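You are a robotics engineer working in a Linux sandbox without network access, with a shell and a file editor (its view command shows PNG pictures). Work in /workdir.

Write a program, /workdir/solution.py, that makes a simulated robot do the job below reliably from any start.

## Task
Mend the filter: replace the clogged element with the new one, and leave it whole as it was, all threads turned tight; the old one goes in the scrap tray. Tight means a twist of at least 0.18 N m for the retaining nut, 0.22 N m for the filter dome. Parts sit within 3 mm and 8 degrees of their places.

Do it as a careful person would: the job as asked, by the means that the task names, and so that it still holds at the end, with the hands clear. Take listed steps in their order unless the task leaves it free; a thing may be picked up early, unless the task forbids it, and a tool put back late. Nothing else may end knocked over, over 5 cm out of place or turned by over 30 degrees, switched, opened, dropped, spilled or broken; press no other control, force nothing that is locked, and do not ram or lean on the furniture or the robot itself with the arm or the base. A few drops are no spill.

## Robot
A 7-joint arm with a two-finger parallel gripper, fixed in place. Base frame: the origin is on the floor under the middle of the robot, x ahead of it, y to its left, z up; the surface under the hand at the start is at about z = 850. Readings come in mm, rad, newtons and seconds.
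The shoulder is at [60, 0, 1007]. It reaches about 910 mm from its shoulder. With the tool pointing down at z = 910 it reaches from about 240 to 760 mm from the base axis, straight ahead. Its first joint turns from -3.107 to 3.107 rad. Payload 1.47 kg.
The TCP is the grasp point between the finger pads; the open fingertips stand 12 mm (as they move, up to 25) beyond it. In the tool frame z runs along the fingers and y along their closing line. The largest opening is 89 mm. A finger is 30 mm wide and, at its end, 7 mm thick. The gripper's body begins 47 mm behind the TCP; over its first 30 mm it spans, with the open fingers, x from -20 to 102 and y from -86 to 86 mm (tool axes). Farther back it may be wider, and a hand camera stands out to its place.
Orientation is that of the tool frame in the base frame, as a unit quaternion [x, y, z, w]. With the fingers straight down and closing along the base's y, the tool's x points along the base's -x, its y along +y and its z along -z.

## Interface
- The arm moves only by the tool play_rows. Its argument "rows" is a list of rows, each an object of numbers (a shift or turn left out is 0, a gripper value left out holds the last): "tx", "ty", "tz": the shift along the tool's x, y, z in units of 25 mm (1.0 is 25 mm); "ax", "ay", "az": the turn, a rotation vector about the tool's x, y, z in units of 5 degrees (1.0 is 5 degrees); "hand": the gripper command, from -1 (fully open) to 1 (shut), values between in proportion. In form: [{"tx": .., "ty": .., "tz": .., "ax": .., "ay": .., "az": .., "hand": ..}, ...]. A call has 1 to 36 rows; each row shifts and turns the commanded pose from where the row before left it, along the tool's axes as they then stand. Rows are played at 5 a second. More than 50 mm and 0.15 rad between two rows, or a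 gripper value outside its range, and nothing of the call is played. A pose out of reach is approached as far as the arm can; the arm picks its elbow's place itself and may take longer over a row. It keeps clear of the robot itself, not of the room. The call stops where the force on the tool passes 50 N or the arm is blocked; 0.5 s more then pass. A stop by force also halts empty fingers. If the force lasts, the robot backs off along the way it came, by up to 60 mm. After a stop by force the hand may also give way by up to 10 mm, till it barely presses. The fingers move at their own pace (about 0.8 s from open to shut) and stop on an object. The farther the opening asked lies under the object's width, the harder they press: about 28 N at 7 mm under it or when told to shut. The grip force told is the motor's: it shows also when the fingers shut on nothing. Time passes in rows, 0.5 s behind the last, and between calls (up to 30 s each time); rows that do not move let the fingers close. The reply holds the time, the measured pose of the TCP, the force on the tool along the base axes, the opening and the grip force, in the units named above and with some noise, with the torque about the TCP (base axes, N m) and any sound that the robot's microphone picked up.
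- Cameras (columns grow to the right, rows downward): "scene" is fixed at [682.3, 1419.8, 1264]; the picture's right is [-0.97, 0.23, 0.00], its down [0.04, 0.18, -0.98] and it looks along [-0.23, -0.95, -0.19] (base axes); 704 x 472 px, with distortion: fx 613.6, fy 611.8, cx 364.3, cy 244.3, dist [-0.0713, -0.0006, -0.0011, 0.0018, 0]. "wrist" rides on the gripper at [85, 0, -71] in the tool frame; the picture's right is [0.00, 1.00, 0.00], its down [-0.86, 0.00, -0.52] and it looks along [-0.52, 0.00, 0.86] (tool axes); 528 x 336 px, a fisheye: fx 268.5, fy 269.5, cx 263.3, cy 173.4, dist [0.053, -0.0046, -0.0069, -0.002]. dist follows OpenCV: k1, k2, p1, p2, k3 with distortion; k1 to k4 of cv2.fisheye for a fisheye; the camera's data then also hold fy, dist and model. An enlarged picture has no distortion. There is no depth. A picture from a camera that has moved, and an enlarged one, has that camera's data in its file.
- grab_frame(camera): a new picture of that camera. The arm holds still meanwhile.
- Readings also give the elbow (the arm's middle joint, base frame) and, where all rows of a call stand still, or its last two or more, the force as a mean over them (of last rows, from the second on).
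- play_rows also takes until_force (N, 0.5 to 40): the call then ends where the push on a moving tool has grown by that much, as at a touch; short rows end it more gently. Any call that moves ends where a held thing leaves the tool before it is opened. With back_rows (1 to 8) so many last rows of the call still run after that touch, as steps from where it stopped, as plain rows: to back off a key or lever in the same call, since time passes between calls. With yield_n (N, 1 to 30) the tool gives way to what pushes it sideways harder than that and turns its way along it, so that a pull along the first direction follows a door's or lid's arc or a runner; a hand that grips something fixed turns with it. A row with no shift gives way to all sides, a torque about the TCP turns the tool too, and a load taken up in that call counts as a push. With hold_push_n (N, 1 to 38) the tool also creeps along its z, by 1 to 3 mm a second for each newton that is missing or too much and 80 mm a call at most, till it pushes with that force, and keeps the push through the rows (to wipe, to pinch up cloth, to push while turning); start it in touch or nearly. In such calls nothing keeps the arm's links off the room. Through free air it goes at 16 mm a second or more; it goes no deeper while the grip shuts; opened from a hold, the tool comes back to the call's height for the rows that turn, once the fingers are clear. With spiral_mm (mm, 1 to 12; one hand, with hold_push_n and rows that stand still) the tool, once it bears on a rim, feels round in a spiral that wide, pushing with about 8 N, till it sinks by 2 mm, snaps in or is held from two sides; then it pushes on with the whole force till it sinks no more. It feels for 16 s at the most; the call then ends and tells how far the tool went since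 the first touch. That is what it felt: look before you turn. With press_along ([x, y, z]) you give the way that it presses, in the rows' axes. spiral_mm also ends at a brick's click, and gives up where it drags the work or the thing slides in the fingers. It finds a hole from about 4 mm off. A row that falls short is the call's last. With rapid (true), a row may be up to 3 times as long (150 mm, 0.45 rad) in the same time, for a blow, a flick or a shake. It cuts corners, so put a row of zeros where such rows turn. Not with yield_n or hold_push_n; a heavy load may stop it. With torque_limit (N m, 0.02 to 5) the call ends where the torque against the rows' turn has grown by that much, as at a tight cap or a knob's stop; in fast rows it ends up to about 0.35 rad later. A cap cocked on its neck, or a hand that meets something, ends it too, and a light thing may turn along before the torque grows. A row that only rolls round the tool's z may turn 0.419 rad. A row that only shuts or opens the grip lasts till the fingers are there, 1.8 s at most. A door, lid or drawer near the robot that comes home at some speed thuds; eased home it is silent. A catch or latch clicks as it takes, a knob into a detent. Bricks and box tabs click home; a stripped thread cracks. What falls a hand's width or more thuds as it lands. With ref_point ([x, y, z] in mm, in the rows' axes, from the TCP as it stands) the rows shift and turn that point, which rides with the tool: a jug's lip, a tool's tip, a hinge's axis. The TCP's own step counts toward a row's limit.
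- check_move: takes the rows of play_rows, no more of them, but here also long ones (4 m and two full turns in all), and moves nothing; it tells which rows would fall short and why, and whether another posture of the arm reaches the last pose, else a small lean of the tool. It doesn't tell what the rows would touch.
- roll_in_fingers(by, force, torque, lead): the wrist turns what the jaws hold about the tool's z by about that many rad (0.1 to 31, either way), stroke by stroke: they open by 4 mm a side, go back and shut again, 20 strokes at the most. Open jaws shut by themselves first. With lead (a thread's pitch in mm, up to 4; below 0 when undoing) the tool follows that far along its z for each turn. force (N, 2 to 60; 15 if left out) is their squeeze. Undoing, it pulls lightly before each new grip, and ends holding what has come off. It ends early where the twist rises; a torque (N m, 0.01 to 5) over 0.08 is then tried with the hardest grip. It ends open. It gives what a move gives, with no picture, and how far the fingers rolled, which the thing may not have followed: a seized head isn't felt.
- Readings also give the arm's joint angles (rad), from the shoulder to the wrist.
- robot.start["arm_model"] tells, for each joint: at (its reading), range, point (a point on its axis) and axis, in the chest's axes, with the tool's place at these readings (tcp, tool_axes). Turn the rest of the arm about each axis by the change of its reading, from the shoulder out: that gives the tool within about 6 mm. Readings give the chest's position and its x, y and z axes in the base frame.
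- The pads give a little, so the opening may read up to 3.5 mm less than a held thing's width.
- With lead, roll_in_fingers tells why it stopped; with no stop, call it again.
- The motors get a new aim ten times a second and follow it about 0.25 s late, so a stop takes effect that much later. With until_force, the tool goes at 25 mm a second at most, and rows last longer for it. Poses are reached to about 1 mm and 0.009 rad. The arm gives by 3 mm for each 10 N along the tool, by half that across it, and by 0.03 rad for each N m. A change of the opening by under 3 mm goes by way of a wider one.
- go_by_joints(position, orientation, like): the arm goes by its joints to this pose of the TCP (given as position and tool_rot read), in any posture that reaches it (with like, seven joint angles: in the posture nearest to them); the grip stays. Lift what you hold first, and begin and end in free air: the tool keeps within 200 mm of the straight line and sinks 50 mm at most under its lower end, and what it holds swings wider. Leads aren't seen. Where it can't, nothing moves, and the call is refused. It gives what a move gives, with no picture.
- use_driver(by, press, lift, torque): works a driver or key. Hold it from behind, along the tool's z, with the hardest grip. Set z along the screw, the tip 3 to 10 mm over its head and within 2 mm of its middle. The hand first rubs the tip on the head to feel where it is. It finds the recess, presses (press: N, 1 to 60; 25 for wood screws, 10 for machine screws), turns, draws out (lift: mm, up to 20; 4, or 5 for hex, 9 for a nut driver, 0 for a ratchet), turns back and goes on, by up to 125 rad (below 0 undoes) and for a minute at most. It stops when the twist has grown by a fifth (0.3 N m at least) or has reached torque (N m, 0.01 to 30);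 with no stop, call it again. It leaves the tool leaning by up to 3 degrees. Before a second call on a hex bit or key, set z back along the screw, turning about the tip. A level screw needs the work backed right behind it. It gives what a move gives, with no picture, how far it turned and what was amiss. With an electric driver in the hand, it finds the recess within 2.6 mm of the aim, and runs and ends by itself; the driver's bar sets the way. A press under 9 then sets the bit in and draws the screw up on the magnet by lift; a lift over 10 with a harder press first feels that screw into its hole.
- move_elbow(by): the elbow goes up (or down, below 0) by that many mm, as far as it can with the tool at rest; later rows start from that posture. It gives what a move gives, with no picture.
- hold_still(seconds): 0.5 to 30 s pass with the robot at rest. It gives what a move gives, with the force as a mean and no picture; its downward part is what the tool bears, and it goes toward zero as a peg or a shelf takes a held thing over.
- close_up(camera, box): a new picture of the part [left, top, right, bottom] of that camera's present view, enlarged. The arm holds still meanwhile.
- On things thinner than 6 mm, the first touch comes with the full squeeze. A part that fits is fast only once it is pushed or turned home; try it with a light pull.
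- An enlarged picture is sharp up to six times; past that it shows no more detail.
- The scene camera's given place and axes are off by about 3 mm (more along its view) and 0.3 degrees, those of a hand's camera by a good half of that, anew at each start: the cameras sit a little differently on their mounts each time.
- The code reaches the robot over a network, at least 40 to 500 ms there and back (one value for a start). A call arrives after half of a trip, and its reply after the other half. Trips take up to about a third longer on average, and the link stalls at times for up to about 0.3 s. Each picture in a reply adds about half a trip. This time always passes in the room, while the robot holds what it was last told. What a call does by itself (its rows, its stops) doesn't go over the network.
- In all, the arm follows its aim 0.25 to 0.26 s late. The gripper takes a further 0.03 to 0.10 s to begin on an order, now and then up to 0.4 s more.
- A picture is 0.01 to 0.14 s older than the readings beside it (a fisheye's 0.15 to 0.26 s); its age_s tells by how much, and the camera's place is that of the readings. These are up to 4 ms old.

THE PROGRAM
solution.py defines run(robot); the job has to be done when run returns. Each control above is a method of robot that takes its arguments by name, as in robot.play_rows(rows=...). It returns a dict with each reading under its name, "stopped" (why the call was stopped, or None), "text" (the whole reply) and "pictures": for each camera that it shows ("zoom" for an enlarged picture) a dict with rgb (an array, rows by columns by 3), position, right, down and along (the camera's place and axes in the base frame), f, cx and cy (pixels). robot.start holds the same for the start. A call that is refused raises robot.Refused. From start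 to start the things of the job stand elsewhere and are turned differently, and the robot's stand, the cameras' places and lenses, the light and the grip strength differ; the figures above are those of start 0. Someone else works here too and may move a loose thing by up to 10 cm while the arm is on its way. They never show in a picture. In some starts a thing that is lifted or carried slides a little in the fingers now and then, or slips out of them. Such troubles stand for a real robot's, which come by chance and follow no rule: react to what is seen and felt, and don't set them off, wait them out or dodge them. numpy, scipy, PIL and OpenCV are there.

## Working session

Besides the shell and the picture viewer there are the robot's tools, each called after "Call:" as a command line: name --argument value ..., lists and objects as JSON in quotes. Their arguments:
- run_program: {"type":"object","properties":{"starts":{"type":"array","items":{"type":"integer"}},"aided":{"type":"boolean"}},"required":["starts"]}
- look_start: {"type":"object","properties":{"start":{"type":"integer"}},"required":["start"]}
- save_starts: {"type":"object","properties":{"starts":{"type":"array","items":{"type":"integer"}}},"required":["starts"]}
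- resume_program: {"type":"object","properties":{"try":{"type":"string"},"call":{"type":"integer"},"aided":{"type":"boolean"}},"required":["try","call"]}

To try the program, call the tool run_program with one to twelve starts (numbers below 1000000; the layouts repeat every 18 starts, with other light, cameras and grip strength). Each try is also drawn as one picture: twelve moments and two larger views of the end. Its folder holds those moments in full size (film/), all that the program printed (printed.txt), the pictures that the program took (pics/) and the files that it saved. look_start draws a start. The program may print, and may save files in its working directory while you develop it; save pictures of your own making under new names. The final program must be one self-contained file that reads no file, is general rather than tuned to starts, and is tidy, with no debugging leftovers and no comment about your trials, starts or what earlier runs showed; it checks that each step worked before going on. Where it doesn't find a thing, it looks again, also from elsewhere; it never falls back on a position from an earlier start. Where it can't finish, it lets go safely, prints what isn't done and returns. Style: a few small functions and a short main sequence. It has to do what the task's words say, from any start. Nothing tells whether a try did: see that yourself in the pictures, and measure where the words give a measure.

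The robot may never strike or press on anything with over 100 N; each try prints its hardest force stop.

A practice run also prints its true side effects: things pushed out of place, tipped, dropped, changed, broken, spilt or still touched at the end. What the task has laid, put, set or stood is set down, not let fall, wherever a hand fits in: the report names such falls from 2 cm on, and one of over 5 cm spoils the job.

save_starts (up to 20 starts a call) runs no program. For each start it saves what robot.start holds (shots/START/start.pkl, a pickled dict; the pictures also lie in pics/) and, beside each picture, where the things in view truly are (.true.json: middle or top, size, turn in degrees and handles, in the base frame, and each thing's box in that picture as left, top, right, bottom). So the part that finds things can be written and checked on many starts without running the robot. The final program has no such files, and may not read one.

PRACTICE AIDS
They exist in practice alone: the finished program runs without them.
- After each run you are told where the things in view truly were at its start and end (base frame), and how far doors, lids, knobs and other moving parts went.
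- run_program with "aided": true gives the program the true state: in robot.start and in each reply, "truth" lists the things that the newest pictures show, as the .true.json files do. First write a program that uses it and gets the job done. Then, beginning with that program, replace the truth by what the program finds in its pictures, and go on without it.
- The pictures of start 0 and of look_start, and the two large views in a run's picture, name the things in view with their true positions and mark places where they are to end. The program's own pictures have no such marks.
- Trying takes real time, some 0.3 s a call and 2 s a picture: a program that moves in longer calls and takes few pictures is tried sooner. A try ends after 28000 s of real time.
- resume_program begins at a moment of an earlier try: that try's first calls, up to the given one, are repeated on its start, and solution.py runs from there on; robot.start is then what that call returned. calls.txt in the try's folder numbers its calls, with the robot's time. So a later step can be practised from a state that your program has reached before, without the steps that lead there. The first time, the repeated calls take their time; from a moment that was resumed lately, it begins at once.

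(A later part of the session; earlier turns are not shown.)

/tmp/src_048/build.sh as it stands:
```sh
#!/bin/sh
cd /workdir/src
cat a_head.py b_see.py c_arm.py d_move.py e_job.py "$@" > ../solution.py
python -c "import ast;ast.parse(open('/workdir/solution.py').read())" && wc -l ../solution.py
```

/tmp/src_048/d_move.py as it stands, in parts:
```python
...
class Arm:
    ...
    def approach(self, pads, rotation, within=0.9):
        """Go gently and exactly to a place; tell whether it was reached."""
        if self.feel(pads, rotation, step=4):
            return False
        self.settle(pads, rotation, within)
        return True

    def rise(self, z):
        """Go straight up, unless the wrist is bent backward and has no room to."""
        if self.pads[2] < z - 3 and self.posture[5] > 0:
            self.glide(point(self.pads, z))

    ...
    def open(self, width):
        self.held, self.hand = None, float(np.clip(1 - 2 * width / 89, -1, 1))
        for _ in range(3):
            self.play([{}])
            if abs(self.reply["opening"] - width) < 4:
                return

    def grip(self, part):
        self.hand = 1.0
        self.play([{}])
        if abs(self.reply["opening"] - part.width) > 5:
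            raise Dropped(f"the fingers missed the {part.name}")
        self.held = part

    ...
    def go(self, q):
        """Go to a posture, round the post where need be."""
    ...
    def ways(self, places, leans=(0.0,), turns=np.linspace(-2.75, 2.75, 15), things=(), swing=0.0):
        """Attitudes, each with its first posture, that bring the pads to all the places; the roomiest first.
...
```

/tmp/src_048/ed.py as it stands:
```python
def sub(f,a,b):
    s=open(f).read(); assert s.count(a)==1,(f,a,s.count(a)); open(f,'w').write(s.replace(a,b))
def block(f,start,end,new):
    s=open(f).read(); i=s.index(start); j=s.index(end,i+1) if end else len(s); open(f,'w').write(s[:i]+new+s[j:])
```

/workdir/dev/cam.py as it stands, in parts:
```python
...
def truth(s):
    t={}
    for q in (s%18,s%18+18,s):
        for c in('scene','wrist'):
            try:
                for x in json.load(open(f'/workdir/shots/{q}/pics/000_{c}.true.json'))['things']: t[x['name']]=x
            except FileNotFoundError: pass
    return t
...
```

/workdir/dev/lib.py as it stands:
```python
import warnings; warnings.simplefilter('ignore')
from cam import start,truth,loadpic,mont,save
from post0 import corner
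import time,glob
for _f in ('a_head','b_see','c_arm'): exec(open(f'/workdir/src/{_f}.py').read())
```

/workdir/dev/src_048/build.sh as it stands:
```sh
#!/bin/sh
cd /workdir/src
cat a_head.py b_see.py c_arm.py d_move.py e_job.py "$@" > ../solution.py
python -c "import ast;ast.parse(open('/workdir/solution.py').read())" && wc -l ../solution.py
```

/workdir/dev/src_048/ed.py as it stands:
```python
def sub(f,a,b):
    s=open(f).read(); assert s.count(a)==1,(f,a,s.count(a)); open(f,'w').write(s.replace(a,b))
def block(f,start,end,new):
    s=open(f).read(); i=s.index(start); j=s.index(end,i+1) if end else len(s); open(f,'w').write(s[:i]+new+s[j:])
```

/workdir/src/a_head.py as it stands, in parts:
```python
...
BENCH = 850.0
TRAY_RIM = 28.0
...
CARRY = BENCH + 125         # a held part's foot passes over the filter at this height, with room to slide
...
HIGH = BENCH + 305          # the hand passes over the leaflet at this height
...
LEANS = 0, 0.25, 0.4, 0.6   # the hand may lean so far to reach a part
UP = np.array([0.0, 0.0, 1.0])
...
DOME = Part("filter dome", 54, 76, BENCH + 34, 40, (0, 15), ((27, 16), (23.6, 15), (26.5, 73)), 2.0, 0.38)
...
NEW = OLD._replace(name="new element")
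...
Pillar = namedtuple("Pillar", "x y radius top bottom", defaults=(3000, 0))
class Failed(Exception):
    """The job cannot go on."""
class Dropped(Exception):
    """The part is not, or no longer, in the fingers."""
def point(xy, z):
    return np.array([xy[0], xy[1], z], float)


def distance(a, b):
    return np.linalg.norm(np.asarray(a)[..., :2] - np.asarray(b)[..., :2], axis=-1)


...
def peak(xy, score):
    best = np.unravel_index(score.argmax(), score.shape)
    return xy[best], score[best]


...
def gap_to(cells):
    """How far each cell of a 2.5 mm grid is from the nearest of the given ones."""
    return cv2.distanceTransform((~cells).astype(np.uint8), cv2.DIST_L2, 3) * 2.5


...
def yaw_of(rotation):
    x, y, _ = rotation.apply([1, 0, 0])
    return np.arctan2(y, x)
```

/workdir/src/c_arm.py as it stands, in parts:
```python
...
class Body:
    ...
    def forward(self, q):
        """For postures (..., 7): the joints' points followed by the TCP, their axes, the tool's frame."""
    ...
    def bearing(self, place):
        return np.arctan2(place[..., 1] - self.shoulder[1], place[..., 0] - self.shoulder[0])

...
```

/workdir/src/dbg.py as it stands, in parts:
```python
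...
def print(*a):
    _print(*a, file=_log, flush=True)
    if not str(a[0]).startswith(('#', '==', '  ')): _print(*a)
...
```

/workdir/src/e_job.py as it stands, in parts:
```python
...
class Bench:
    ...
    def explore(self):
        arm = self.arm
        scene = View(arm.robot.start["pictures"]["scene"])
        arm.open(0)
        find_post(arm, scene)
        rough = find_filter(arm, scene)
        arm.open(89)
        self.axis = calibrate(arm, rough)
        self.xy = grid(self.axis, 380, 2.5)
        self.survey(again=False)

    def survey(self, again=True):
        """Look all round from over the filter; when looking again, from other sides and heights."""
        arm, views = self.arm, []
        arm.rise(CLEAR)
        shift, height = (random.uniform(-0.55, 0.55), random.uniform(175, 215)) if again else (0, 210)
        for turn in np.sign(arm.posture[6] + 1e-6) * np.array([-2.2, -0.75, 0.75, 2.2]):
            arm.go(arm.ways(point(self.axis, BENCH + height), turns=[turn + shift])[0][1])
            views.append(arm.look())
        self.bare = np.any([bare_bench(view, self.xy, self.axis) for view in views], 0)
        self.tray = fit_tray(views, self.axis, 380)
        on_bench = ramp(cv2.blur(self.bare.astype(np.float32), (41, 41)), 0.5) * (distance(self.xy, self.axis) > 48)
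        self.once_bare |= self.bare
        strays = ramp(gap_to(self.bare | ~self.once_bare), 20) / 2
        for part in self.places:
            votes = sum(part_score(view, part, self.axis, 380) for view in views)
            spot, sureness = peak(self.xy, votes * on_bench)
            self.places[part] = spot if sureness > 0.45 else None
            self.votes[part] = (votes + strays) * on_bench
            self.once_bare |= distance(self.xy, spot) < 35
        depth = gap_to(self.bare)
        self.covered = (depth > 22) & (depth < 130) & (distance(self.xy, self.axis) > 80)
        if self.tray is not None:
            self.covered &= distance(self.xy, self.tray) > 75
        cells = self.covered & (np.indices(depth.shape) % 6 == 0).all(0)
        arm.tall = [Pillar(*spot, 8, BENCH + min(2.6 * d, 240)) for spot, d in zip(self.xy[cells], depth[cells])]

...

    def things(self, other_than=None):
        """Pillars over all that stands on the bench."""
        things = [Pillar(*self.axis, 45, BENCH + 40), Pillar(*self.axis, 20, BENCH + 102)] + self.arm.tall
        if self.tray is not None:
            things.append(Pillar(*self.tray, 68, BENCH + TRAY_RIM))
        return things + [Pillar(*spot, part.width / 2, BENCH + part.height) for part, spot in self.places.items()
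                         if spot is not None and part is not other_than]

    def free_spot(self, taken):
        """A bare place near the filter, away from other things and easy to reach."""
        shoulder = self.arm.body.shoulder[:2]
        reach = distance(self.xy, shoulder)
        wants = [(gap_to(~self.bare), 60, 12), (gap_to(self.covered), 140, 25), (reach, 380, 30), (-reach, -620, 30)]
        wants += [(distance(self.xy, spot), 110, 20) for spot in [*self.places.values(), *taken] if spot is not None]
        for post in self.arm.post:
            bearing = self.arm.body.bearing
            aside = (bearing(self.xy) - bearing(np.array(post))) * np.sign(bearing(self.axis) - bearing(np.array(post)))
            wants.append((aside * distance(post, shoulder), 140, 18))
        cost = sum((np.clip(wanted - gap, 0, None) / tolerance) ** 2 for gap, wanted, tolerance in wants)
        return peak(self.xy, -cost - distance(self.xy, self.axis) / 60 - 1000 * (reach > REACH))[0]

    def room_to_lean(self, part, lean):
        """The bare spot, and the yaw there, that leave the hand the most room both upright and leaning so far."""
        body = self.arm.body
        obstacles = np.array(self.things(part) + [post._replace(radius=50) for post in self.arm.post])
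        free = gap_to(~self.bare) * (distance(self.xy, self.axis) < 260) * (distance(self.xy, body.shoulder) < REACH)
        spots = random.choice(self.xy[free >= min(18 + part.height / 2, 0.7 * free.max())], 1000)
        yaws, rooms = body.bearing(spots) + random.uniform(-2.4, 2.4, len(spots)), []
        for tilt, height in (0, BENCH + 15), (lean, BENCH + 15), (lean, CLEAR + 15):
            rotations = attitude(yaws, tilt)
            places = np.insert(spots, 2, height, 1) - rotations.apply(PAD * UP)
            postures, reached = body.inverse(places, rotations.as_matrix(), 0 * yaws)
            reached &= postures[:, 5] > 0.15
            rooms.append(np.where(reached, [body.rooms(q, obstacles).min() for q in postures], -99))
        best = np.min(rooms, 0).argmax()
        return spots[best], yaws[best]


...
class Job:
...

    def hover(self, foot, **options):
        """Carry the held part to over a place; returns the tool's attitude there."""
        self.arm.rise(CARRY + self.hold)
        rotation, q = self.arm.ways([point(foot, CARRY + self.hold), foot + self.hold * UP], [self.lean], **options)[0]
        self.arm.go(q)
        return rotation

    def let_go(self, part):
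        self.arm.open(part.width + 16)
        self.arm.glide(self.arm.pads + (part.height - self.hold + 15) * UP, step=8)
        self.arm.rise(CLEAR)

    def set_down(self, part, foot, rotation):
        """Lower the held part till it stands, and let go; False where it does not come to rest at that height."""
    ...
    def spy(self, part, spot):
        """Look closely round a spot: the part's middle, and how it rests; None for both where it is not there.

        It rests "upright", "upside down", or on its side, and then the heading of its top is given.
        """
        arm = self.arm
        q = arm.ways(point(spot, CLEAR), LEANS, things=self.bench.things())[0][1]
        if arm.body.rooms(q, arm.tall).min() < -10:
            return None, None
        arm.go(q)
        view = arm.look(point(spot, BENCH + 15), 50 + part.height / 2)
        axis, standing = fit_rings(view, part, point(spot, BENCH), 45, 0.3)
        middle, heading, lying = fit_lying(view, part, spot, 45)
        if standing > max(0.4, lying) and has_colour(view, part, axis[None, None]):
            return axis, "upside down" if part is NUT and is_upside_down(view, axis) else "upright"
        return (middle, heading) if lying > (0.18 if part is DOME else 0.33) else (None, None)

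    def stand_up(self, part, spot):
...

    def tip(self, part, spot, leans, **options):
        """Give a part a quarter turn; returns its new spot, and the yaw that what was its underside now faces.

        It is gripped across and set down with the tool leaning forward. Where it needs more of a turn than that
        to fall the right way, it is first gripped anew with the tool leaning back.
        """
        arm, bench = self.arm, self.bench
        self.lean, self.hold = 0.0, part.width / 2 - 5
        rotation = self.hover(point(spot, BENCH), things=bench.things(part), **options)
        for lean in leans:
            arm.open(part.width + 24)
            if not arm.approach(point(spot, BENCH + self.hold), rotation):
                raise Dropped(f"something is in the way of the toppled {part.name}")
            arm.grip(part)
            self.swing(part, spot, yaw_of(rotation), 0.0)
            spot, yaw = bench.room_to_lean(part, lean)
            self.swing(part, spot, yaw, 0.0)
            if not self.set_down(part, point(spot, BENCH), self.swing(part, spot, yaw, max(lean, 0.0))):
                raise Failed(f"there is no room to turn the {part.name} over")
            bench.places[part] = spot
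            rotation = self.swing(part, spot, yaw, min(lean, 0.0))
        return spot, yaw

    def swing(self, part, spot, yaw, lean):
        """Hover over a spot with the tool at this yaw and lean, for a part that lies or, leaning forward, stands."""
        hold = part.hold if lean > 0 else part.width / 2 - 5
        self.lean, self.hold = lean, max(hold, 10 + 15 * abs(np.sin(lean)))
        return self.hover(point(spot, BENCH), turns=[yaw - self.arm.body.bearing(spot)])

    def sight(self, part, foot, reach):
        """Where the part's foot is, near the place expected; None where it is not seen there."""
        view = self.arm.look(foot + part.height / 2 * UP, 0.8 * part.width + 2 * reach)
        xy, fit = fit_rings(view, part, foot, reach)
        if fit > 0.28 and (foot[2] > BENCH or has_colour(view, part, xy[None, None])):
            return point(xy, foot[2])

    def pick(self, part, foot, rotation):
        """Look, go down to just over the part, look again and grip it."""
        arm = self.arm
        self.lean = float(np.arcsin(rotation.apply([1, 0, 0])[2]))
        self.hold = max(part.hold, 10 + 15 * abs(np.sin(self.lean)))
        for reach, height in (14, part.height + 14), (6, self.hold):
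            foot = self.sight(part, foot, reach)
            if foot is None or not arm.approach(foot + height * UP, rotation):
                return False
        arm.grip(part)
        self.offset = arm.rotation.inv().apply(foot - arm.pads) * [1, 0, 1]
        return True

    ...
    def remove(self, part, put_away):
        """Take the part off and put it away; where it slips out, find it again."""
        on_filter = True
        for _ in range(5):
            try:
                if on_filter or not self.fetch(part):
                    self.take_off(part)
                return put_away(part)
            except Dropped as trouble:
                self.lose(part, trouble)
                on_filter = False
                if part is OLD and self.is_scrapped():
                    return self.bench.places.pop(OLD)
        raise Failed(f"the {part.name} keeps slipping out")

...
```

```bash
cd /workdir/runs; grep -n -E "TRUTH (leaflet|scrap)" 052_start12/log.txt 052_start8/log.txt 052_start9/log.txt | cut -c1-110; n=$(grep -n "TRUTH leaflet" 052_start12/log.txt | sed -n 2p | cut -d: -f1); sed -n "$((n-22)),$((n+1))p" 052_start12/log.txt | cut -c1-190; echo; sed -n '/harness toppled/,$p' 052_start2/log.txt | grep -E "TRUTH|Trying|== (pick|park|tip)|-> spy|stopped" | head -24 | cut -c1-200
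```

```text
052_start12/log.txt:5:      TRUTH scrap tray [449.0, 180.0, 864.0] tilt 0
052_start12/log.txt:6:      TRUTH leaflet [703.0, 97.0, 983.0] tilt 0
052_start12/log.txt:327:      TRUTH leaflet [717.0, 94.0, 983.0] tilt 0
052_start8/log.txt:5:      TRUTH scrap tray [342.0, 477.0, 864.0] tilt 0
052_start8/log.txt:13:      TRUTH leaflet [572.0, 268.0, 983.0] tilt 0
052_start8/log.txt:533:      TRUTH scrap tray [339.0, 473.0, 864.0] tilt 0
052_start9/log.txt:5:      TRUTH scrap tray [302.0, 409.0, 864.0] tilt 0
052_start9/log.txt:15:      TRUTH leaflet [524.0, 160.0, 983.0] tilt 0
#209 go_b0  t465.7 [530.1, 289.5, 1074.7] y104 l[-2  1] F[-0.2, 0.1, 0.7] T-0.01 o55.4 g0.1 j7 -1.27 sw 0.02 room 90 
#210 grab_frame
#211 go_b0  t468.8 [529.8, 289.5, 1075.8] y18 l[0 0] F[0.1, 1.4, 0.5] T0.0 o55.4 g0.2 j7 0.23 sw 0.00 room 92 
#212 grab_frame
#213 go_b0  t471.8 [529.4, 290.1, 1075.2] y-65 l[1 2] F[0.3, -0.3, 0.7] T-0.01 o55.4 g0.0 j7 1.67 sw 0.02 room 89 
#214 grab_frame
  -> fit_tray [449.97 181.96]
  -> survey {'new element': array([544.97, 392.46]), 'filter dome': array([432.47, 322.46]), 'retaining nut': array([564.97, 202.46]), 'clogged element': None}
#215 play1  t480.0 [529.5, 290.1, 1075.2] y-65 l[1 2] F[0.16, 0.24, 0.08] T-0.01 o55.4 g0.0 j7 1.67 sw 0.02 room 89 
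== spy clogged element
#216 go_b0  t482.4 [565.3, 104.0, 1003.9] y-79 l[-3 -3] F[-0.2, -0.9, 0.1] T0.04 o55.4 g0.1 j7 1.57 sw 0.00 room 165 
#217 close_up
  -> fit_rings clogged element foot [564.97 102.46 850.  ] d [ 38.4 -45. ] fit 0.29
  -> fit_lying clogged element (array([568.47,  96.86]), np.float64(0.5235987755982988), np.float64(0.5198592701578525))
  -> spy clogged element (array([568.47,  96.86]), np.float64(0.5235987755982988))
== tip clogged element [568.47  96.86] [-0.5, 0.85] {'turns': array([0.34, 3.48])} truth [([569.0, 97.0, 866.0], 90)]
#218 play13  t487.6 [564.8, 102.9, 1170.2] y-79 l[ 0 -3] F[-0.1, 0.1, 0.5] T0.0 o55.4 g0.0 j7 1.57 sw 0.01 room 162 
== detour
  -> detour 1
#219 go_b0  t492.2 [569.0, 96.3, 1001.9] y-150 l[ 3 -3] F[-0.7, 0.9, -0.4] T0.0 o55.4 g0.1 j7 2.80 sw 0.02 room 163 
#220 play1  t493.1 [568.9, 96.5, 1002.0] y-150 l[ 5 -3] F[-0.15, 0.04, -0.16] T0.03 o55.4 g0.0 j7 2.80 sw 0.02 room 163 
#221 play33 {'until_force': 4} t500.5 [568.2, 97.3, 877.1] y-150 l[-2  1] F[0.5, 0.5, 0.6] T0.02 o55.4 g0.1 j7 2.81 sw -0.00 room 162 
      TRUTH leaflet [717.0, 94.0, 983.0] tilt 0
#222 play1  t502.4 [567.9, 97.5, 876.7] y-150 l[-10  -1] F[-0.15, -0.16, 0.07] T0.01 o31.2 g27.6 j7 2.81 sw -0.00 room 162 

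Trying again: harness toppled the old one.
  -> spy clogged element (None, None)
  -> spy clogged element (array([385.06, 356.61]), np.float64(2.6179938779914944))
== pick retaining nut
== park retaining nut
      TRUTH retaining nut [417.0, 332.0, 984.0] tilt 0
      TRUTH clogged element [293.0, 139.0, 80.0] tilt 14
#202 go_b0  t410.1 [491.7, 295.5, 997.4] y50 l[-51  14] F[-0.3, -0.4, -1.5] T-0.01 o0.0 g21.8 j7 0.02 sw -0.53 room 171 heard: thud, thud, thud; stopped: the held thing left the tool; the commanded po
      TRUTH retaining nut [435.0, 323.0, 857.0] tilt 0
      TRUTH clogged element [597.0, -181.0, 16.0] tilt 90
Trying again: the retaining nut slipped out.
  -> spy clogged element (None, None)
  -> spy clogged element (None, None)
  -> spy clogged element (None, None)
  -> spy clogged element (None, None)
  -> spy clogged element (None, None)
  -> spy clogged element (None, None)
  -> spy clogged element (None, None)
Trying again: the fingers missed the clogged element.
  -> spy clogged element (None, None)
  -> spy clogged element (None, None)
  -> spy clogged element (None, None)
  -> spy clogged element (None, None)
  -> spy clogged element (None, None)
```

```bash
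cd /workdir/src; cat > /tmp/e.py <<'E'
import sys; sys.path.insert(0,'/workdir/src')
from ed import *
f='e_job.py'
block(f,'    def things(self','    def free_spot','''    def things(self, other_than=None):
        """Pillars over all that stands on the bench."""
        parts = {part: spot for part, spot in self.places.items() if spot is not None}
        things = [Pillar(*self.axis, 45, BENCH + 40), Pillar(*self.axis, 20, BENCH + 102)]
        things += [pillar for pillar in self.arm.tall if all(distance(pillar, spot) > 45 for spot in parts.values())]
        if self.tray is not None:
            things.append(Pillar(*self.tray, 68, BENCH + TRAY_RIM))
        return things + [Pillar(*spot, part.width / 2, BENCH + part.height) for part, spot in parts.items()
                         if part is not other_than]

''')
block(f,'    def hover(self','    def let_go','''    def hover(self, foot, leans=None, **options):
        """Carry the held part to over a place; returns the tool's attitude there."""
        self.arm.rise(CARRY + self.hold)
        places = [point(foot, CARRY + self.hold), foot + self.hold * UP]
        rotation, q = self.arm.ways(places, leans or [self.lean], **options)[0]
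        self.arm.go(q)
        return rotation

''')
block(f,'    def tip(self','    def sight(self','''    def tip(self, part, spot, leans, **options):
        """Give a part a quarter turn; returns its new spot, and the yaw that what was its underside now faces.

        It is gripped across and set down with the tool leaning forward. Where it needs more of a turn than that
        to fall the right way, it is first gripped anew with the tool leaning back.
        """
        arm, bench = self.arm, self.bench
        self.hold = part.width / 2 - 5
        rotation = self.hover(point(spot, BENCH), LEANS[:3], things=bench.things(part), **options)
        for lean in leans:
            arm.open(part.width + 24)
            if not arm.approach(point(spot, BENCH + max(self.hold, lowest_hold(lean_of(rotation)))), rotation):
                raise Dropped(f"something is in the way of the toppled {part.name}")
            arm.grip(part)
            self.swing(part, spot, yaw_of(rotation), max(lean_of(rotation), 0.0))
            spot, yaw = bench.room_to_lean(part, lean)
            self.swing(part, spot, yaw, 0.0)
            if not self.set_down(part, point(spot, BENCH), self.swing(part, spot, yaw, max(lean, 0.0))):
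                raise Failed(f"there is no room to turn the {part.name} over")
            bench.places[part] = spot
            rotation = self.swing(part, spot, yaw, min(lean, 0.0))
        return spot, yaw

    def swing(self, part, spot, yaw, lean):
        """Hover over a spot with the tool at this yaw and lean, for a part that lies or, leaning far, stands."""
        self.lean, self.hold = lean, max(part.hold if lean > 0.5 else part.width / 2 - 5, lowest_hold(lean))
        return self.hover(point(spot, BENCH), turns=[yaw - self.arm.body.bearing(spot)])

''')
sub(f,'''        self.lean = float(np.arcsin(rotation.apply([1, 0, 0])[2]))
        self.hold = max(part.hold, 10 + 15 * abs(np.sin(self.lean)))
''','''        self.lean = lean_of(rotation)
        self.hold = max(part.hold, lowest_hold(self.lean))
''')
sub(f,'keeps slipping out")','is lost or keeps slipping out")')
s=open('a_head.py').read()
s+='''

def lean_of(rotation):
    return float(np.arcsin(rotation.apply([1, 0, 0])[2]))


def lowest_hold(lean):
    """The height of the pads at which the fingertips just clear the bench."""
    return 10 + 15 * abs(np.sin(lean))
'''
open('a_head.py','w').write(s)
E
python /tmp/e.py; awk 'length>120' [a-e]_*.py; ./build.sh dbg.py x_topple.py
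```

```text
1252 ../solution.py
```

Call:
run_program --starts '[6,9,13,14,16,17]' --aided true

```text
start 6: the program ran to its end; ended at 574 s after 309 calls; force stops 0; side effects: vac clogged on the floor; picture: runs/053_start6/film.png
truly, at the start (base frame, mm): new element middle [425.0, 534.0, 870.0], turned 106.0 degrees; retaining nut middle [495.0, 396.0, 943.0], turned -135.0 degrees; filter dome middle [495.0, 396.0, 922.0], turned -135.0 degrees; clogged element middle [495.0, 396.0, 916.0], turned -135.0 degrees; vac scrap top [414.0, 286.0, 854.0], turned -135.0 degrees; scrap tray middle [414.0, 286.0, 864.0], turned -135.0 degrees; leaflet middle [608.0, 182.0, 983.0], turned -138.0 degrees
truly, at the end (base frame, mm): new element middle [425.0, 534.0, 870.0], turned 106.0 degrees; retaining nut middle [339.0, 481.0, 857.0], turned -118.0 degrees; filter dome middle [359.0, 414.0, 888.0], turned 11.0 degrees; vac scrap top [414.0, 286.0, 854.0], turned -135.0 degrees; scrap tray middle [414.0, 286.0, 864.0], turned -135.0 degrees; leaflet middle [608.0, 182.0, 983.0], turned -138.0 degrees
Trying again: harness toppled the old one.
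Trying again: the clogged element slipped out.
Trying again: the fingers missed the clogged element.
Trying again: the fingers missed the clogged element.
Trying again: the fingers missed the clogged element.
Stopped: the clogged element is lost or keeps slipping out. Not done: put the clogged element in the tray; fit the new element; screw the nut on; screw the dome on.

start 9: the program ran to its end; ended at 1136 s after 572 calls; force stops 0; side effects: vac element on the floor; picture: runs/053_start9/film.png
truly, at the start (base frame, mm): new element middle [383.0, 485.0, 870.0], turned 68.0 degrees; retaining nut middle [424.0, 325.0, 943.0], turned -135.0 degrees; filter dome middle [424.0, 325.0, 922.0], turned -135.0 degrees; clogged element middle [424.0, 325.0, 916.0], turned -135.0 degrees; vac scrap top [302.0, 409.0, 854.0], turned 147.0 degrees; scrap tray middle [302.0, 409.0, 864.0], turned 147.0 degrees
truly, at the end (base frame, mm): new element middle [-704.0, 1626.0, 16.0], turned -17.0 degrees; retaining nut middle [407.0, 499.0, 857.0], turned 7.0 degrees; filter dome middle [521.0, 401.0, 888.0], turned 52.0 degrees; clogged element middle [299.0, 410.0, 874.0], turned 163.0 degrees; vac scrap top [302.0, 409.0, 854.0], turned 147.0 degrees; scrap tray middle [302.0, 409.0, 864.0], turned 147.0 degrees; leaflet middle [579.0, 91.0, 983.0], turned -145.0 degrees
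Trying again: the retaining nut slipped out.
Trying again: harness toppled the old one.
tip clogged 2 call 249 tilt [0]
Trying again: the new element slipped out.
Trying again: the fingers missed the new element.
Trying again: the fingers missed the new element.
Trying again: the fingers missed the new element.
Trying again: the fingers missed the new element.
Trying again: the fingers missed the new element.
Trying again: the fingers missed the new element.
Stopped: the new element does not go on. Not done: fit the new element; screw the nut on; screw the dome on.

start 13: the program ran to its end; ended at 1218 s after 571 calls; force stops 0; side effects: none; picture: runs/053_start13/film.png
truly, at the start (base frame, mm): new element middle [423.0, 425.0, 870.0], turned 171.0 degrees; retaining nut middle [389.0, 290.0, 943.0], turned -135.0 degrees; filter dome middle [389.0, 290.0, 922.0], turned -135.0 degrees; clogged element middle [389.0, 290.0, 916.0], turned -135.0 degrees; vac scrap top [264.0, 348.0, 854.0], turned -46.0 degrees; scrap tray middle [264.0, 348.0, 864.0], turned -46.0 degrees
truly, at the end (base frame, mm): new element middle [389.0, 290.0, 916.0], turned 172.0 degrees; retaining nut middle [389.0, 290.0, 943.0], turned -34.0 degrees; filter dome middle [389.0, 290.0, 922.0], turned -62.0 degrees; clogged element middle [268.0, 346.0, 874.0], turned -38.0 degrees; vac scrap top [264.0, 348.0, 854.0], turned -46.0 degrees; leaflet middle [512.0, 141.0, 983.0], turned -135.0 degrees; scrap tray middle [264.0, 348.0, 864.0], turned -46.0 degrees
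Trying again: harness toppled the old one.
tip clogged 2 call 201 tilt [0]
tip new ele 2 call 292 tilt [0]
tip retaini 2 call 364 tilt [90]
tip retaini 1 call 391 tilt [0]
tip filter  2 call 522 tilt [0]
The filter is mended.

start 14: the program ran to its end; ended at 1510 s after 664 calls; force stops 0; side effects: none; picture: runs/053_start14/film.png
truly, at the start (base frame, mm): new element middle [476.0, 56.0, 870.0], turned -77.0 degrees; retaining nut middle [523.0, 283.0, 943.0], turned -45.0 degrees; filter dome middle [523.0, 283.0, 922.0], turned -45.0 degrees; clogged element middle [523.0, 283.0, 916.0], turned -45.0 degrees
truly, at the end (base frame, mm): new element middle [523.0, 283.0, 916.0], turned 143.0 degrees; retaining nut middle [523.0, 283.0, 943.0], turned 83.0 degrees; filter dome middle [523.0, 283.0, 922.0], turned 31.0 degrees; clogged element middle [634.0, 201.0, 874.0], turned 44.0 degrees; vac scrap top [633.0, 202.0, 854.0], turned -45.0 degrees; scrap tray middle [633.0, 202.0, 864.0], turned -45.0 degrees; leaflet middle [684.0, 477.0, 983.0], turned -40.0 degrees
Trying again: harness toppled the old one.
tip clogged 2 call 199 tilt [0]
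harness: the new element slipped out
Trying again: the new element slipped out.
Trying again: the new element slipped out.
tip retaini 2 call 407 tilt []
tip retaini 1 call 436 tilt []
Trying again: something is in the way of the toppled filter dome.
tip filter  2 call 614 tilt [0]
The filter is mended.

start 16: the program ran to its end; ended at 1276 s after 619 calls; force stops 0; side effects: none; picture: runs/053_start16/film.png
truly, at the start (base frame, mm): new element middle [446.0, 615.0, 870.0], turned -124.0 degrees; retaining nut middle [460.0, 431.0, 943.0], turned -135.0 degrees; filter dome middle [460.0, 431.0, 922.0], turned -135.0 degrees; clogged element middle [460.0, 431.0, 916.0], turned -135.0 degrees; vac scrap top [331.0, 487.0, 854.0], turned 79.0 degrees; scrap tray middle [331.0, 487.0, 864.0], turned 79.0 degrees
truly, at the end (base frame, mm): new element middle [460.0, 432.0, 916.0], turned 171.0 degrees; retaining nut middle [460.0, 431.0, 943.0], turned -6.0 degrees; filter dome middle [460.0, 431.0, 922.0], turned -43.0 degrees; clogged element middle [329.0, 489.0, 874.0], turned 116.0 degrees; vac scrap top [331.0, 487.0, 854.0], turned 79.0 degrees; scrap tray middle [331.0, 487.0, 864.0], turned 79.0 degrees; leaflet middle [705.0, 363.0, 983.0], turned -138.0 degrees
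Trying again: harness toppled the old one.
tip clogged 2 call 229 tilt [180]
tip new ele 2 call 315 tilt [0]
tip retaini 2 call 384 tilt [90]
tip retaini 1 call 415 tilt [0]
tip filter  2 call 566 tilt [0]
The filter is mended.

start 17: the program ran to its end; ended at 1456 s after 596 calls; force stops 0; side effects: none; picture: runs/053_start17/film.png
truly, at the start (base frame, mm): new element middle [473.0, 535.0, 870.0], turned 88.0 degrees; retaining nut middle [530.0, 290.0, 943.0], turned -135.0 degrees; filter dome middle [530.0, 290.0, 922.0], turned -135.0 degrees; clogged element middle [530.0, 290.0, 916.0], turned -135.0 degrees; vac scrap top [414.0, 327.0, 854.0], turned 136.0 degrees; scrap tray middle [414.0, 327.0, 864.0], turned 136.0 degrees
truly, at the end (base frame, mm): new element middle [531.0, 290.0, 916.0], turned 69.0 degrees; retaining nut middle [530.0, 290.0, 943.0], turned -125.0 degrees; filter dome middle [530.0, 290.0, 922.0], turned -27.0 degrees; clogged element middle [415.0, 327.0, 874.0], turned 17.0 degrees; vac scrap top [414.0, 327.0, 854.0], turned 136.0 degrees; leaflet middle [633.0, 117.0, 983.0], turned -116.0 degrees; scrap tray middle [414.0, 327.0, 864.0], turned 136.0 degrees
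Trying again: harness toppled the old one.
tip clogged 2 call 230 tilt [180]
tip retaini 2 call 356 tilt [90]
tip retaini 1 call 388 tilt [0]
tip filter  2 call 543 tilt [0]
The filter is mended.
```

```bash
cd /workdir/runs; n=$(grep -n "TRUTH leaflet" 053_start9/log.txt | sed -n 2p | cut -d: -f1); grep -n "TRUTH leaflet" 053_start9/log.txt; sed -n "$((n-8)),$((n+1))p" 053_start9/log.txt | cut -c1-230; echo; for s in 6 9 14; do echo "-- $s"; grep -B5 -A1 "left the tool" 053_start$s/log.txt | grep -E "^#|TRUTH" | cut -c1-170; done | head -48; grep -l "TRUTH leaflet" */log.txt | while read f; do c=$(grep -c "TRUTH leaflet" $f); [ $c -gt 1 ] && echo $f $c; done | tr '\n' ' '
```

```text
15:      TRUTH leaflet [524.0, 160.0, 983.0] tilt 0
912:      TRUTH leaflet [542.0, 146.0, 983.0] tilt 0
915:      TRUTH leaflet [570.0, 102.0, 983.0] tilt 0
917:      TRUTH leaflet [579.0, 91.0, 983.0] tilt 0
== spy new element
#524 go_b0  t1053.8 [470.6, 214.7, 1003.3] y118 l[ 3 -2] F[0.3, 0.2, 0.8] T0.04 o56.2 g0.2 j7 -1.57 sw -0.00 room 221 
#525 close_up
  -> fit_rings new element foot [471.47 215.3  850.  ] d [-30.9 -36. ] fit 0.33
  -> fit_lying new element (array([513.47, 186.6 ]), np.float64(2.356194490192345), np.float64(0.3424774347713207))
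  -> spy new element (array([513.47, 186.6 ]), np.float64(2.356194490192345))
== tip new element [513.47 186.6 ] [-0.5, 0.85] {'turns': array([1.97, 5.11])} truth [([-704.0, 1626.0, 16.0], 90)]
#526 go_b0  t1056.0 [513.5, 186.6, 1002.4] y135 l[ 0 -4] F[0.2, 1.2, 0.8] T-0.01 o56.2 g0.1 j7 -1.97 sw 0.00 room 229 
      TRUTH leaflet [542.0, 146.0, 983.0] tilt 0
#527 play1  t1057.0 [513.2, 186.6, 1002.6] y135 l[ 0 -4] F[-0.17, -0.02, 0.03] T0.02 o56.2 g0.0 j7 -1.97 sw 0.00 room 229 

-- 6
#188 go_b0  t371.4 [312.9, 318.0, 1000.7] y150 l[-338  192] F[0.0, 0.2, 0.5] T0.01 o55.6 g0.1 j7 -2.04 sw -0.01 room 70 
#189 play1  t372.2 [313.0, 318.1, 1000.9] y150 l[-338  192] F[-0.02, -0.01, -0.06] T0.03 o55.6 g0.0 j7 -2.04 sw -0.01 room 69 
#190 play32 {'until_force': 4} t379.2 [312.6, 318.3, 879.1] y150 l[-338  192] F[0.6, -0.1, -0.5] T0.0 o55.6 g0.0 j7 -2.18 sw 0.00 room 68 
#191 play1  t380.9 [312.7, 318.3, 879.2] y150 l[-338  192] F[-0.08, 0.28, 0.11] T0.01 o31.5 g27.8 j7 -2.18 sw 0.00 room 68 
#192 play10  t383.2 [312.8, 318.9, 975.8] y150 l[-335  195] F[-0.6, 0.3, -0.2] T-0.01 o0.0 g22.7 j7 -2.07 sw -0.00 room 68 stopped in row 9: the held thing left the tool;
      TRUTH clogged element [261.0, 260.0, 784.0] tilt 86
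-- 9
#133 go_b0  t275.1 [302.0, 263.4, 1001.9] y-177 l[2 2] F[1.3, 0.4, -0.3] T0.02 o30.8 g28.2 j7 -2.36 sw 0.00 room 117 
      TRUTH retaining nut [302.0, 263.0, 983.0] tilt 0
#134 grab_frame
#135 play24 {'until_force': 4} t277.8 [302.0, 262.9, 969.5] y-177 l[2 2] F[-0.4, 0.6, 0.0] T0.0 o0.0 g21.1 j7 -2.36 sw 0.00 room 118 heard: thud; stopped in row 8: the he
      TRUTH retaining nut [302.0, 264.0, 857.0] tilt 0
-- 14
#248 play10  t562.5 [514.2, 102.0, 1008.9] y-145 l[8 1] F[0.9, -0.4, -0.6] T0.02 o31.5 g28.1 j7 2.75 sw -0.00 room 72 
      TRUTH new element [514.0, 102.0, 996.0] tilt 0
#249 go_b0  t567.4 [338.8, 287.1, 1009.9] y93 l[ 6 -6] F[-0.7, 0.1, -0.7] T0.01 o0.0 g22.3 j7 -0.83 sw 0.02 room 281 heard: thud; stopped: the held thing left the tool; t
      TRUTH new element [441.0, 251.0, 866.0] tilt 90
#290 play10  t656.1 [440.4, 251.2, 1003.1] y180 l[2 0] F[0.2, -0.2, 0.4] T0.02 o31.5 g28.2 j7 -2.55 sw -0.01 room 208 
      TRUTH new element [441.0, 251.0, 992.0] tilt 89
#291 go_b0  t657.4 [440.3, 250.9, 1001.7] y180 l[2 0] F[-0.3, 0.4, -0.1] T-0.03 o31.5 g27.7 j7 -2.55 sw -0.01 room 208 
#292 go_b0  t664.5 [323.1, 368.6, 1001.8] y101 l[ 2 -1] F[-1.2, 0.9, 0.4] T0.0 o0.0 g20.7 j7 -0.83 sw 0.02 room 342 heard: thud, thud; stopped: the held thing left the to
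      TRUTH new element [449.0, 213.0, 866.0] tilt 90
      TRUTH new element [505.0, 90.0, 986.0] tilt 90
#326 go_b0  t746.3 [505.7, 90.7, 1002.3] y121 l[4 0] F[0.0, -0.2, 0.4] T0.02 o31.6 g28.2 j7 -1.90 sw -0.01 room 64 
      TRUTH new element [505.0, 91.0, 986.0] tilt 61
#327 go_b0  t753.9 [502.2, 93.7, 1002.1] y1 l[2 0] F[0.6, 0.4, -0.2] T0.0 o0.0 g21.7 j7 0.19 sw -0.00 room 72 heard: thud; stopped: the held thing left the tool; the comm
      TRUTH new element [524.0, 120.0, 870.0] tilt 180
017_start9/log.txt 2 028_start16/log.txt 3 028_start3/log.txt 4 041_start243/log.txt 3 042_start243/log.txt 3 046_start243/log.txt 2 047_start3/log.txt 2 052_start12/log.txt 2 053_start16/log.txt 6 053_start9/log.txt 4 
```

```bash
cd /workdir/runs; grep -n -B1 "TRUTH leaflet" 053_start16/log.txt | cut -c1-170;  n=$(grep -n "TRUTH leaflet" 053_start16/log.txt | sed -n 2p | cut -d: -f1); sed -n "$((n-12)),$((n))p" 053_start16/log.txt | cut -c1-200; echo;  grep -n -B2 "TRUTH leaflet" 047_start3/log.txt | tail -3 | cut -c1-170
```

```text
7-#2 play5 {'until_force': 6} t8.4 [378.4, 227.8, 1222.9] y180 l[0 0] F[0.2, 0.0, 0.1] T-0.01 o0.0 g20.8 j7 -2.51 sw -0.02 room 445 
8:      TRUTH leaflet [652.0, 329.0, 983.0] tilt 0
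--
223-#162 go_b0  t339.3 [332.4, 485.5, 1002.8] y-7 l[0 0] F[-0.3, -0.1, -0.4] T-0.03 o55.7 g0.0 j7 1.19 sw -0.01 room 88 
224:      TRUTH leaflet [672.0, 384.0, 983.0] tilt 0
--
317-#213 play33 {'until_force': 4} t451.8 [465.5, 295.8, 905.8] y-58 l[-254  405] F[0.2, -0.3, -0.2] T0.04 o55.9 g0.0 j7 1.14 sw -0.00 room 284 stopped in row 28: the for
318:      TRUTH leaflet [688.0, 362.0, 983.0] tilt 0
319-#214 play8 {'until_force': 4} t454.0 [465.6, 297.5, 881.5] y-58 l[-251  406] F[-0.3, -0.4, 0.9] T0.04 o55.9 g0.0 j7 1.10 sw -0.00 room 283 
320:      TRUTH leaflet [693.0, 358.0, 983.0] tilt 0
--
814-#517 go_b0  t1075.6 [458.6, 431.7, 1067.3] y168 l[-1 -6] F[-1.2, 0.2, -0.2] T0.0 o77.8 g0.0 j7 -2.09 sw -0.02 room 175 
815:      TRUTH leaflet [699.0, 372.0, 983.0] tilt 0
--
827-#526 go_b0  t1089.0 [529.1, 180.9, 1002.7] y-114 l[1 6] F[-0.1, 0.0, 0.3] T0.02 o77.8 g0.1 j7 2.35 sw 0.00 room 297 
828:      TRUTH leaflet [705.0, 363.0, 983.0] tilt 0
      TRUTH clogged element [473.0, 202.0, 888.0] tilt 49
#156 play1  t329.6 [464.9, 209.9, 896.3] y-44 l[ 541 -525] F[-0.12, 0.07, 0.08] T-0.04 o55.7 g0.0 j7 2.27 sw -0.01 room 156 
      TRUTH clogged element [454.0, 216.0, 866.0] tilt 90
#157 play3  t330.9 [464.9, 209.9, 896.3] y-44 l[ 541 -525] F[0.19, 0.06, -0.1] T-0.02 o55.7 g0.0 j7 2.27 sw -0.01 room 156 
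#158 play10  t333.6 [464.5, 209.9, 1017.5] y-44 l[ 541 -522] F[-0.3, -0.4, -0.6] T0.03 o55.7 g0.1 j7 2.00 sw 0.01 room 156 
#159 go_b0  t335.0 [469.9, 205.5, 1018.2] y-44 l[ 196 -369] F[-0.6, -0.2, 0.7] T0.03 o55.7 g0.1 j7 1.60 sw 0.00 room 222 
#160 go_b0  t336.4 [474.2, 201.0, 1018.2] y-44 l[ 2 -1] F[0.6, -0.4, 0.1] T-0.02 o55.7 g0.1 j7 1.23 sw -0.01 room 281 
Trying again: harness toppled the old one.
#161 play1  t337.2 [474.5, 201.1, 1018.9] y-44 l[3 1] F[0.16, 0.01, -0.1] T0.0 o55.7 g0.1 j7 1.23 sw -0.01 room 281 
== is_scrapped
== spy clogged element
#162 go_b0  t339.3 [332.4, 485.5, 1002.8] y-7 l[0 0] F[-0.3, -0.1, -0.4] T-0.03 o55.7 g0.0 j7 1.19 sw -0.01 room 88 
      TRUTH leaflet [672.0, 384.0, 983.0] tilt 0

314-#217 go_b0  t466.1 [609.9, 181.0, 987.8] y33 l[-1  4] F[-0.1, -1.0, 0.6] T0.01 o53.5 g0.1 j7 -0.26 sw -0.01 room 128 
315-#218 play29 {'until_force': 4} t472.7 [610.3, 180.9, 878.7] y33 l[ 4 -1] F[0.6, 0.3, 1.1] T0.03 o53.5 g0.0 j7 -0.25 sw -0.01 room 128 stopped in row 29: the force on 
316:      TRUTH leaflet [747.0, 137.0, 983.0] tilt 0
```

```bash
cd /workdir/src; cat > /tmp/e.py <<'E'
import sys; sys.path.insert(0,'/workdir/src')
from ed import *
f='e_job.py'
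sub(f,'''            self.once_bare |= distance(self.xy, spot) < 35
''','')
sub(f,'''        self.survey(again=False)
''','''        self.survey(again=False)
        if self.places[NEW] is not None:
            self.once_bare |= distance(self.xy, self.places[NEW]) < 35
''')
sub(f,'''    def things(self, other_than=None):''','''    def is_open(self, spot):
        """Whether a part could lie at this spot, and what is seen there is no picture on the leaflet."""
        return not peak(self.covered & (gap_to(self.once_bare) > 15), -distance(self.xy, spot))[0]

    def things(self, other_than=None):''')
sub(f,'''        obstacles = np.array(self.things(part) + [post._replace(radius=50) for post in self.arm.post])
''','''        outline = cv2.convexHull(self.xy[self.bare].astype(np.float32))
        leaflet = [pillar for pillar in self.arm.tall if cv2.pointPolygonTest(outline, pillar[:2], False) > 0]
        obstacles = np.array([thing._replace(top=HIGH) if thing in leaflet else thing for thing in self.things(part)]
                             + [post._replace(radius=50) for post in self.arm.post])
''')
sub(f,'''        return (middle, heading) if lying > (0.18 if part is DOME else 0.33) else (None, None)
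''','''        if lying > (0.18 if part is DOME else 0.35) and self.bench.is_open(middle):
            return middle, heading
        return None, None
''')
E
python /tmp/e.py; awk 'length>120' [a-e]_*.py; cat ../dev/lean.py; ls /tmp/state*.pkl
```

```text
import os,sys,pickle; os.environ['OMP_NUM_THREADS']=os.environ['OPENBLAS_NUM_THREADS']='1'
from lib import *
for _f in ('d_move','e_job'): exec(open(f'/workdir/src/{_f}.py').read())
np.set_printoptions(precision=2,suppress=True,linewidth=200)
LEAF={0:(622,150,-143),1:(642,142,-122),2:(723,155,-119),3:(741,140,-131),4:(753,88,-127),5:(574,227,-134),6:(608,182,-138),7:(681,149,-124),8:(572,268,-117),9:(524,160,-155),12:(703,97,-121),13:(512,141,-135)}
def leaf(s):
    x,y,a=LEAF[s]; a=np.radians(a); u=np.array([np.cos(a),np.sin(a)]); v=np.array([-u[1],u[0]])
    return [Pillar(*(np.array([x,y])+i*u+j*v),6,BENCH+min(265,10+(j+96)*265/130)) for i in np.linspace(-145,145,25) for j in np.linspace(-91,91,16)]
def one(s):
    class R: start=start(s)
    job=Job(Arm(R)); a,b=job.arm,job.bench; st=pickle.load(open(f'/tmp/state{s}.pkl','rb'))
    for k in 'axis xy tray bare covered'.split(): setattr(b,k,st[k])
    b.places[NEW]=st['new']; a.tall=[Pillar(*p) for p in st['tall']]; a.post=[Pillar(*p) for p in st['post']]
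    b.places[DOME]=b.free_spot([])
    L=leaf(s) if s in LEAF else []; o=[]
    for lean in (-.5,.85,.85):
        t0=time.time(); spot,yaw=b.room_to_lean(lean); dt=time.time()-t0
        R_=attitude(np.array([yaw]*2),np.array([0,lean])); q,ok=a.body.inverse(point(spot,BENCH+16)-R_.apply(PAD*UP),R_.as_matrix(),np.zeros(2))
        o.append('%s t%.1f low %.0f leaf %.0f post %.0f q5 %.1f'%(spot.round(),yaw-a.body.bearing(spot),a.body.rooms(q,[p for p in b.things() if p not in a.tall]).min(),a.body.rooms(q,L).min(),a.body.rooms(q,a.post).min(),q[1,5]))
    return '%d %s %.1fs'%(s,' | '.join(o),dt)
from multiprocessing import Pool
with Pool(os.cpu_count()) as p: print('\n'.join(x for x in p.map(one,range(18),1) if x))
/tmp/state0.pkl
/tmp/state1.pkl
/tmp/state10.pkl
/tmp/state11.pkl
/tmp/state12.pkl
/tmp/state13.pkl
/tmp/state14.pkl
/tmp/state15.pkl
/tmp/state16.pkl
/tmp/state17.pkl
/tmp/state2.pkl
/tmp/state3.pkl
/tmp/state4.pkl
/tmp/state5.pkl
/tmp/state6.pkl
/tmp/state7.pkl
/tmp/state8.pkl
/tmp/state9.pkl
```

```bash
cd /workdir/dev; sed -i 's/b.room_to_lean(lean)/b.room_to_lean(NEW,lean)/; s/13:(512,141,-135)}/13:(512,141,-135),14:(684,477,-40),17:(633,117,-116)}/; s/for lean in (-.5,.85,.85)/for lean in (-.5,.85)/' lean.py; grep -h -m1 -o "leaflet middle [^;]*" ../runs/*_start16/* 2>/dev/null | head -2; python - <<'E'
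import sys; sys.path.insert(0,'/workdir/dev')
from cam import *
print(truth(16).get('leaflet'))
E
python lean.py
```

```text
None
0 [458. 502.] t-1.7 low 8 leaf 144 post 62 q5 1.2 | [498. 485.] t-0.3 low -4 leaf 184 post 81 q5 0.2 3.7s
1 [540. 445.] t1.5 low 8 leaf 117 post 56 q5 1.3 | [558. 420.] t-1.5 low 10 leaf 48 post 37 q5 1.4 3.8s
2 [351. 305.] t-0.7 low 12 leaf 179 post 37 q5 1.4 | [368. 355.] t1.9 low 12 leaf 129 post 22 q5 1.6 4.0s
3 [388. 265.] t-1.5 low 6 leaf 111 post 31 q5 1.1 | [376. 290.] t1.5 low -2 leaf 100 post 10 q5 1.2 4.4s
4 [478. 122.] t-0.1 low 30 leaf 45 post 124 q5 1.5 | [501.  95.] t-1.0 low 18 leaf 31 post 66 q5 0.9 3.9s
5 [384. 568.] t-1.7 low 23 leaf 136 post 76 q5 1.2 | [352. 528.] t-0.4 low 5 leaf 210 post 70 q5 0.3 4.1s
6 [362. 524.] t-1.3 low 8 leaf 197 post 52 q5 1.4 | [358. 514.] t1.8 low -11 leaf 139 post 53 q5 1.6 4.1s
7 [325. 340.] t-0.2 low 14 leaf 237 post 60 q5 1.5 | [382. 448.] t0.5 low 1 leaf 225 post 48 q5 0.5 3.9s
8 [450. 528.] t1.7 low -6 leaf 94 post 76 q5 1.2 | [218. 446.] t1.3 low -0 leaf 118 post 20 q5 1.1 4.3s
9 [464. 515.] t1.9 low 14 leaf 141 post 74 q5 1.0 | [414. 552.] t0.7 low -11 leaf 129 post 87 q5 0.6 4.4s
10 [482. 490.] t-1.6 low -1 leaf 445 post 74 q5 1.3 | [478. 495.] t1.3 low -8 leaf 445 post 71 q5 1.2 4.3s
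11 [466. 455.] t2.2 low 3 leaf 445 post 110 q5 0.7 | [536. 375.] t-1.6 low 20 leaf 445 post 101 q5 1.5 3.9s
12 [502. 445.] t-1.5 low 11 leaf 118 post 46 q5 1.3 | [502. 455.] t1.6 low -1 leaf 87 post 43 q5 1.4 3.8s
13 [382. 518.] t-2.4 low -11 leaf 139 post 92 q5 0.6 | [432. 530.] t-0.3 low 10 leaf 177 post 102 q5 0.2 4.2s
14 [293. 363.] t-0.9 low 77 leaf 130 post 285 q5 1.3 | [273. 350.] t2.3 low 81 leaf 123 post 258 q5 1.7 3.5s
15 [556. 428.] t2.3 low -13 leaf 445 post 37 q5 0.7 | [531. 408.] t-0.6 low -1 leaf 445 post 34 q5 0.5 4.1s
16 [415. 268.] t-1.5 low 21 leaf 445 post 239 q5 1.1 | [482. 178.] t-1.6 low 24 leaf 445 post 199 q5 1.3 4.4s
17 [405. 188.] t2.0 low 17 leaf 100 post 56 q5 0.8 | [435. 145.] t-1.4 low 9 leaf 28 post 42 q5 1.2 4.2s
```

```bash
cd /workdir/src; ./build.sh dbg.py x_topple.py
```

```text
1262 ../solution.py
```

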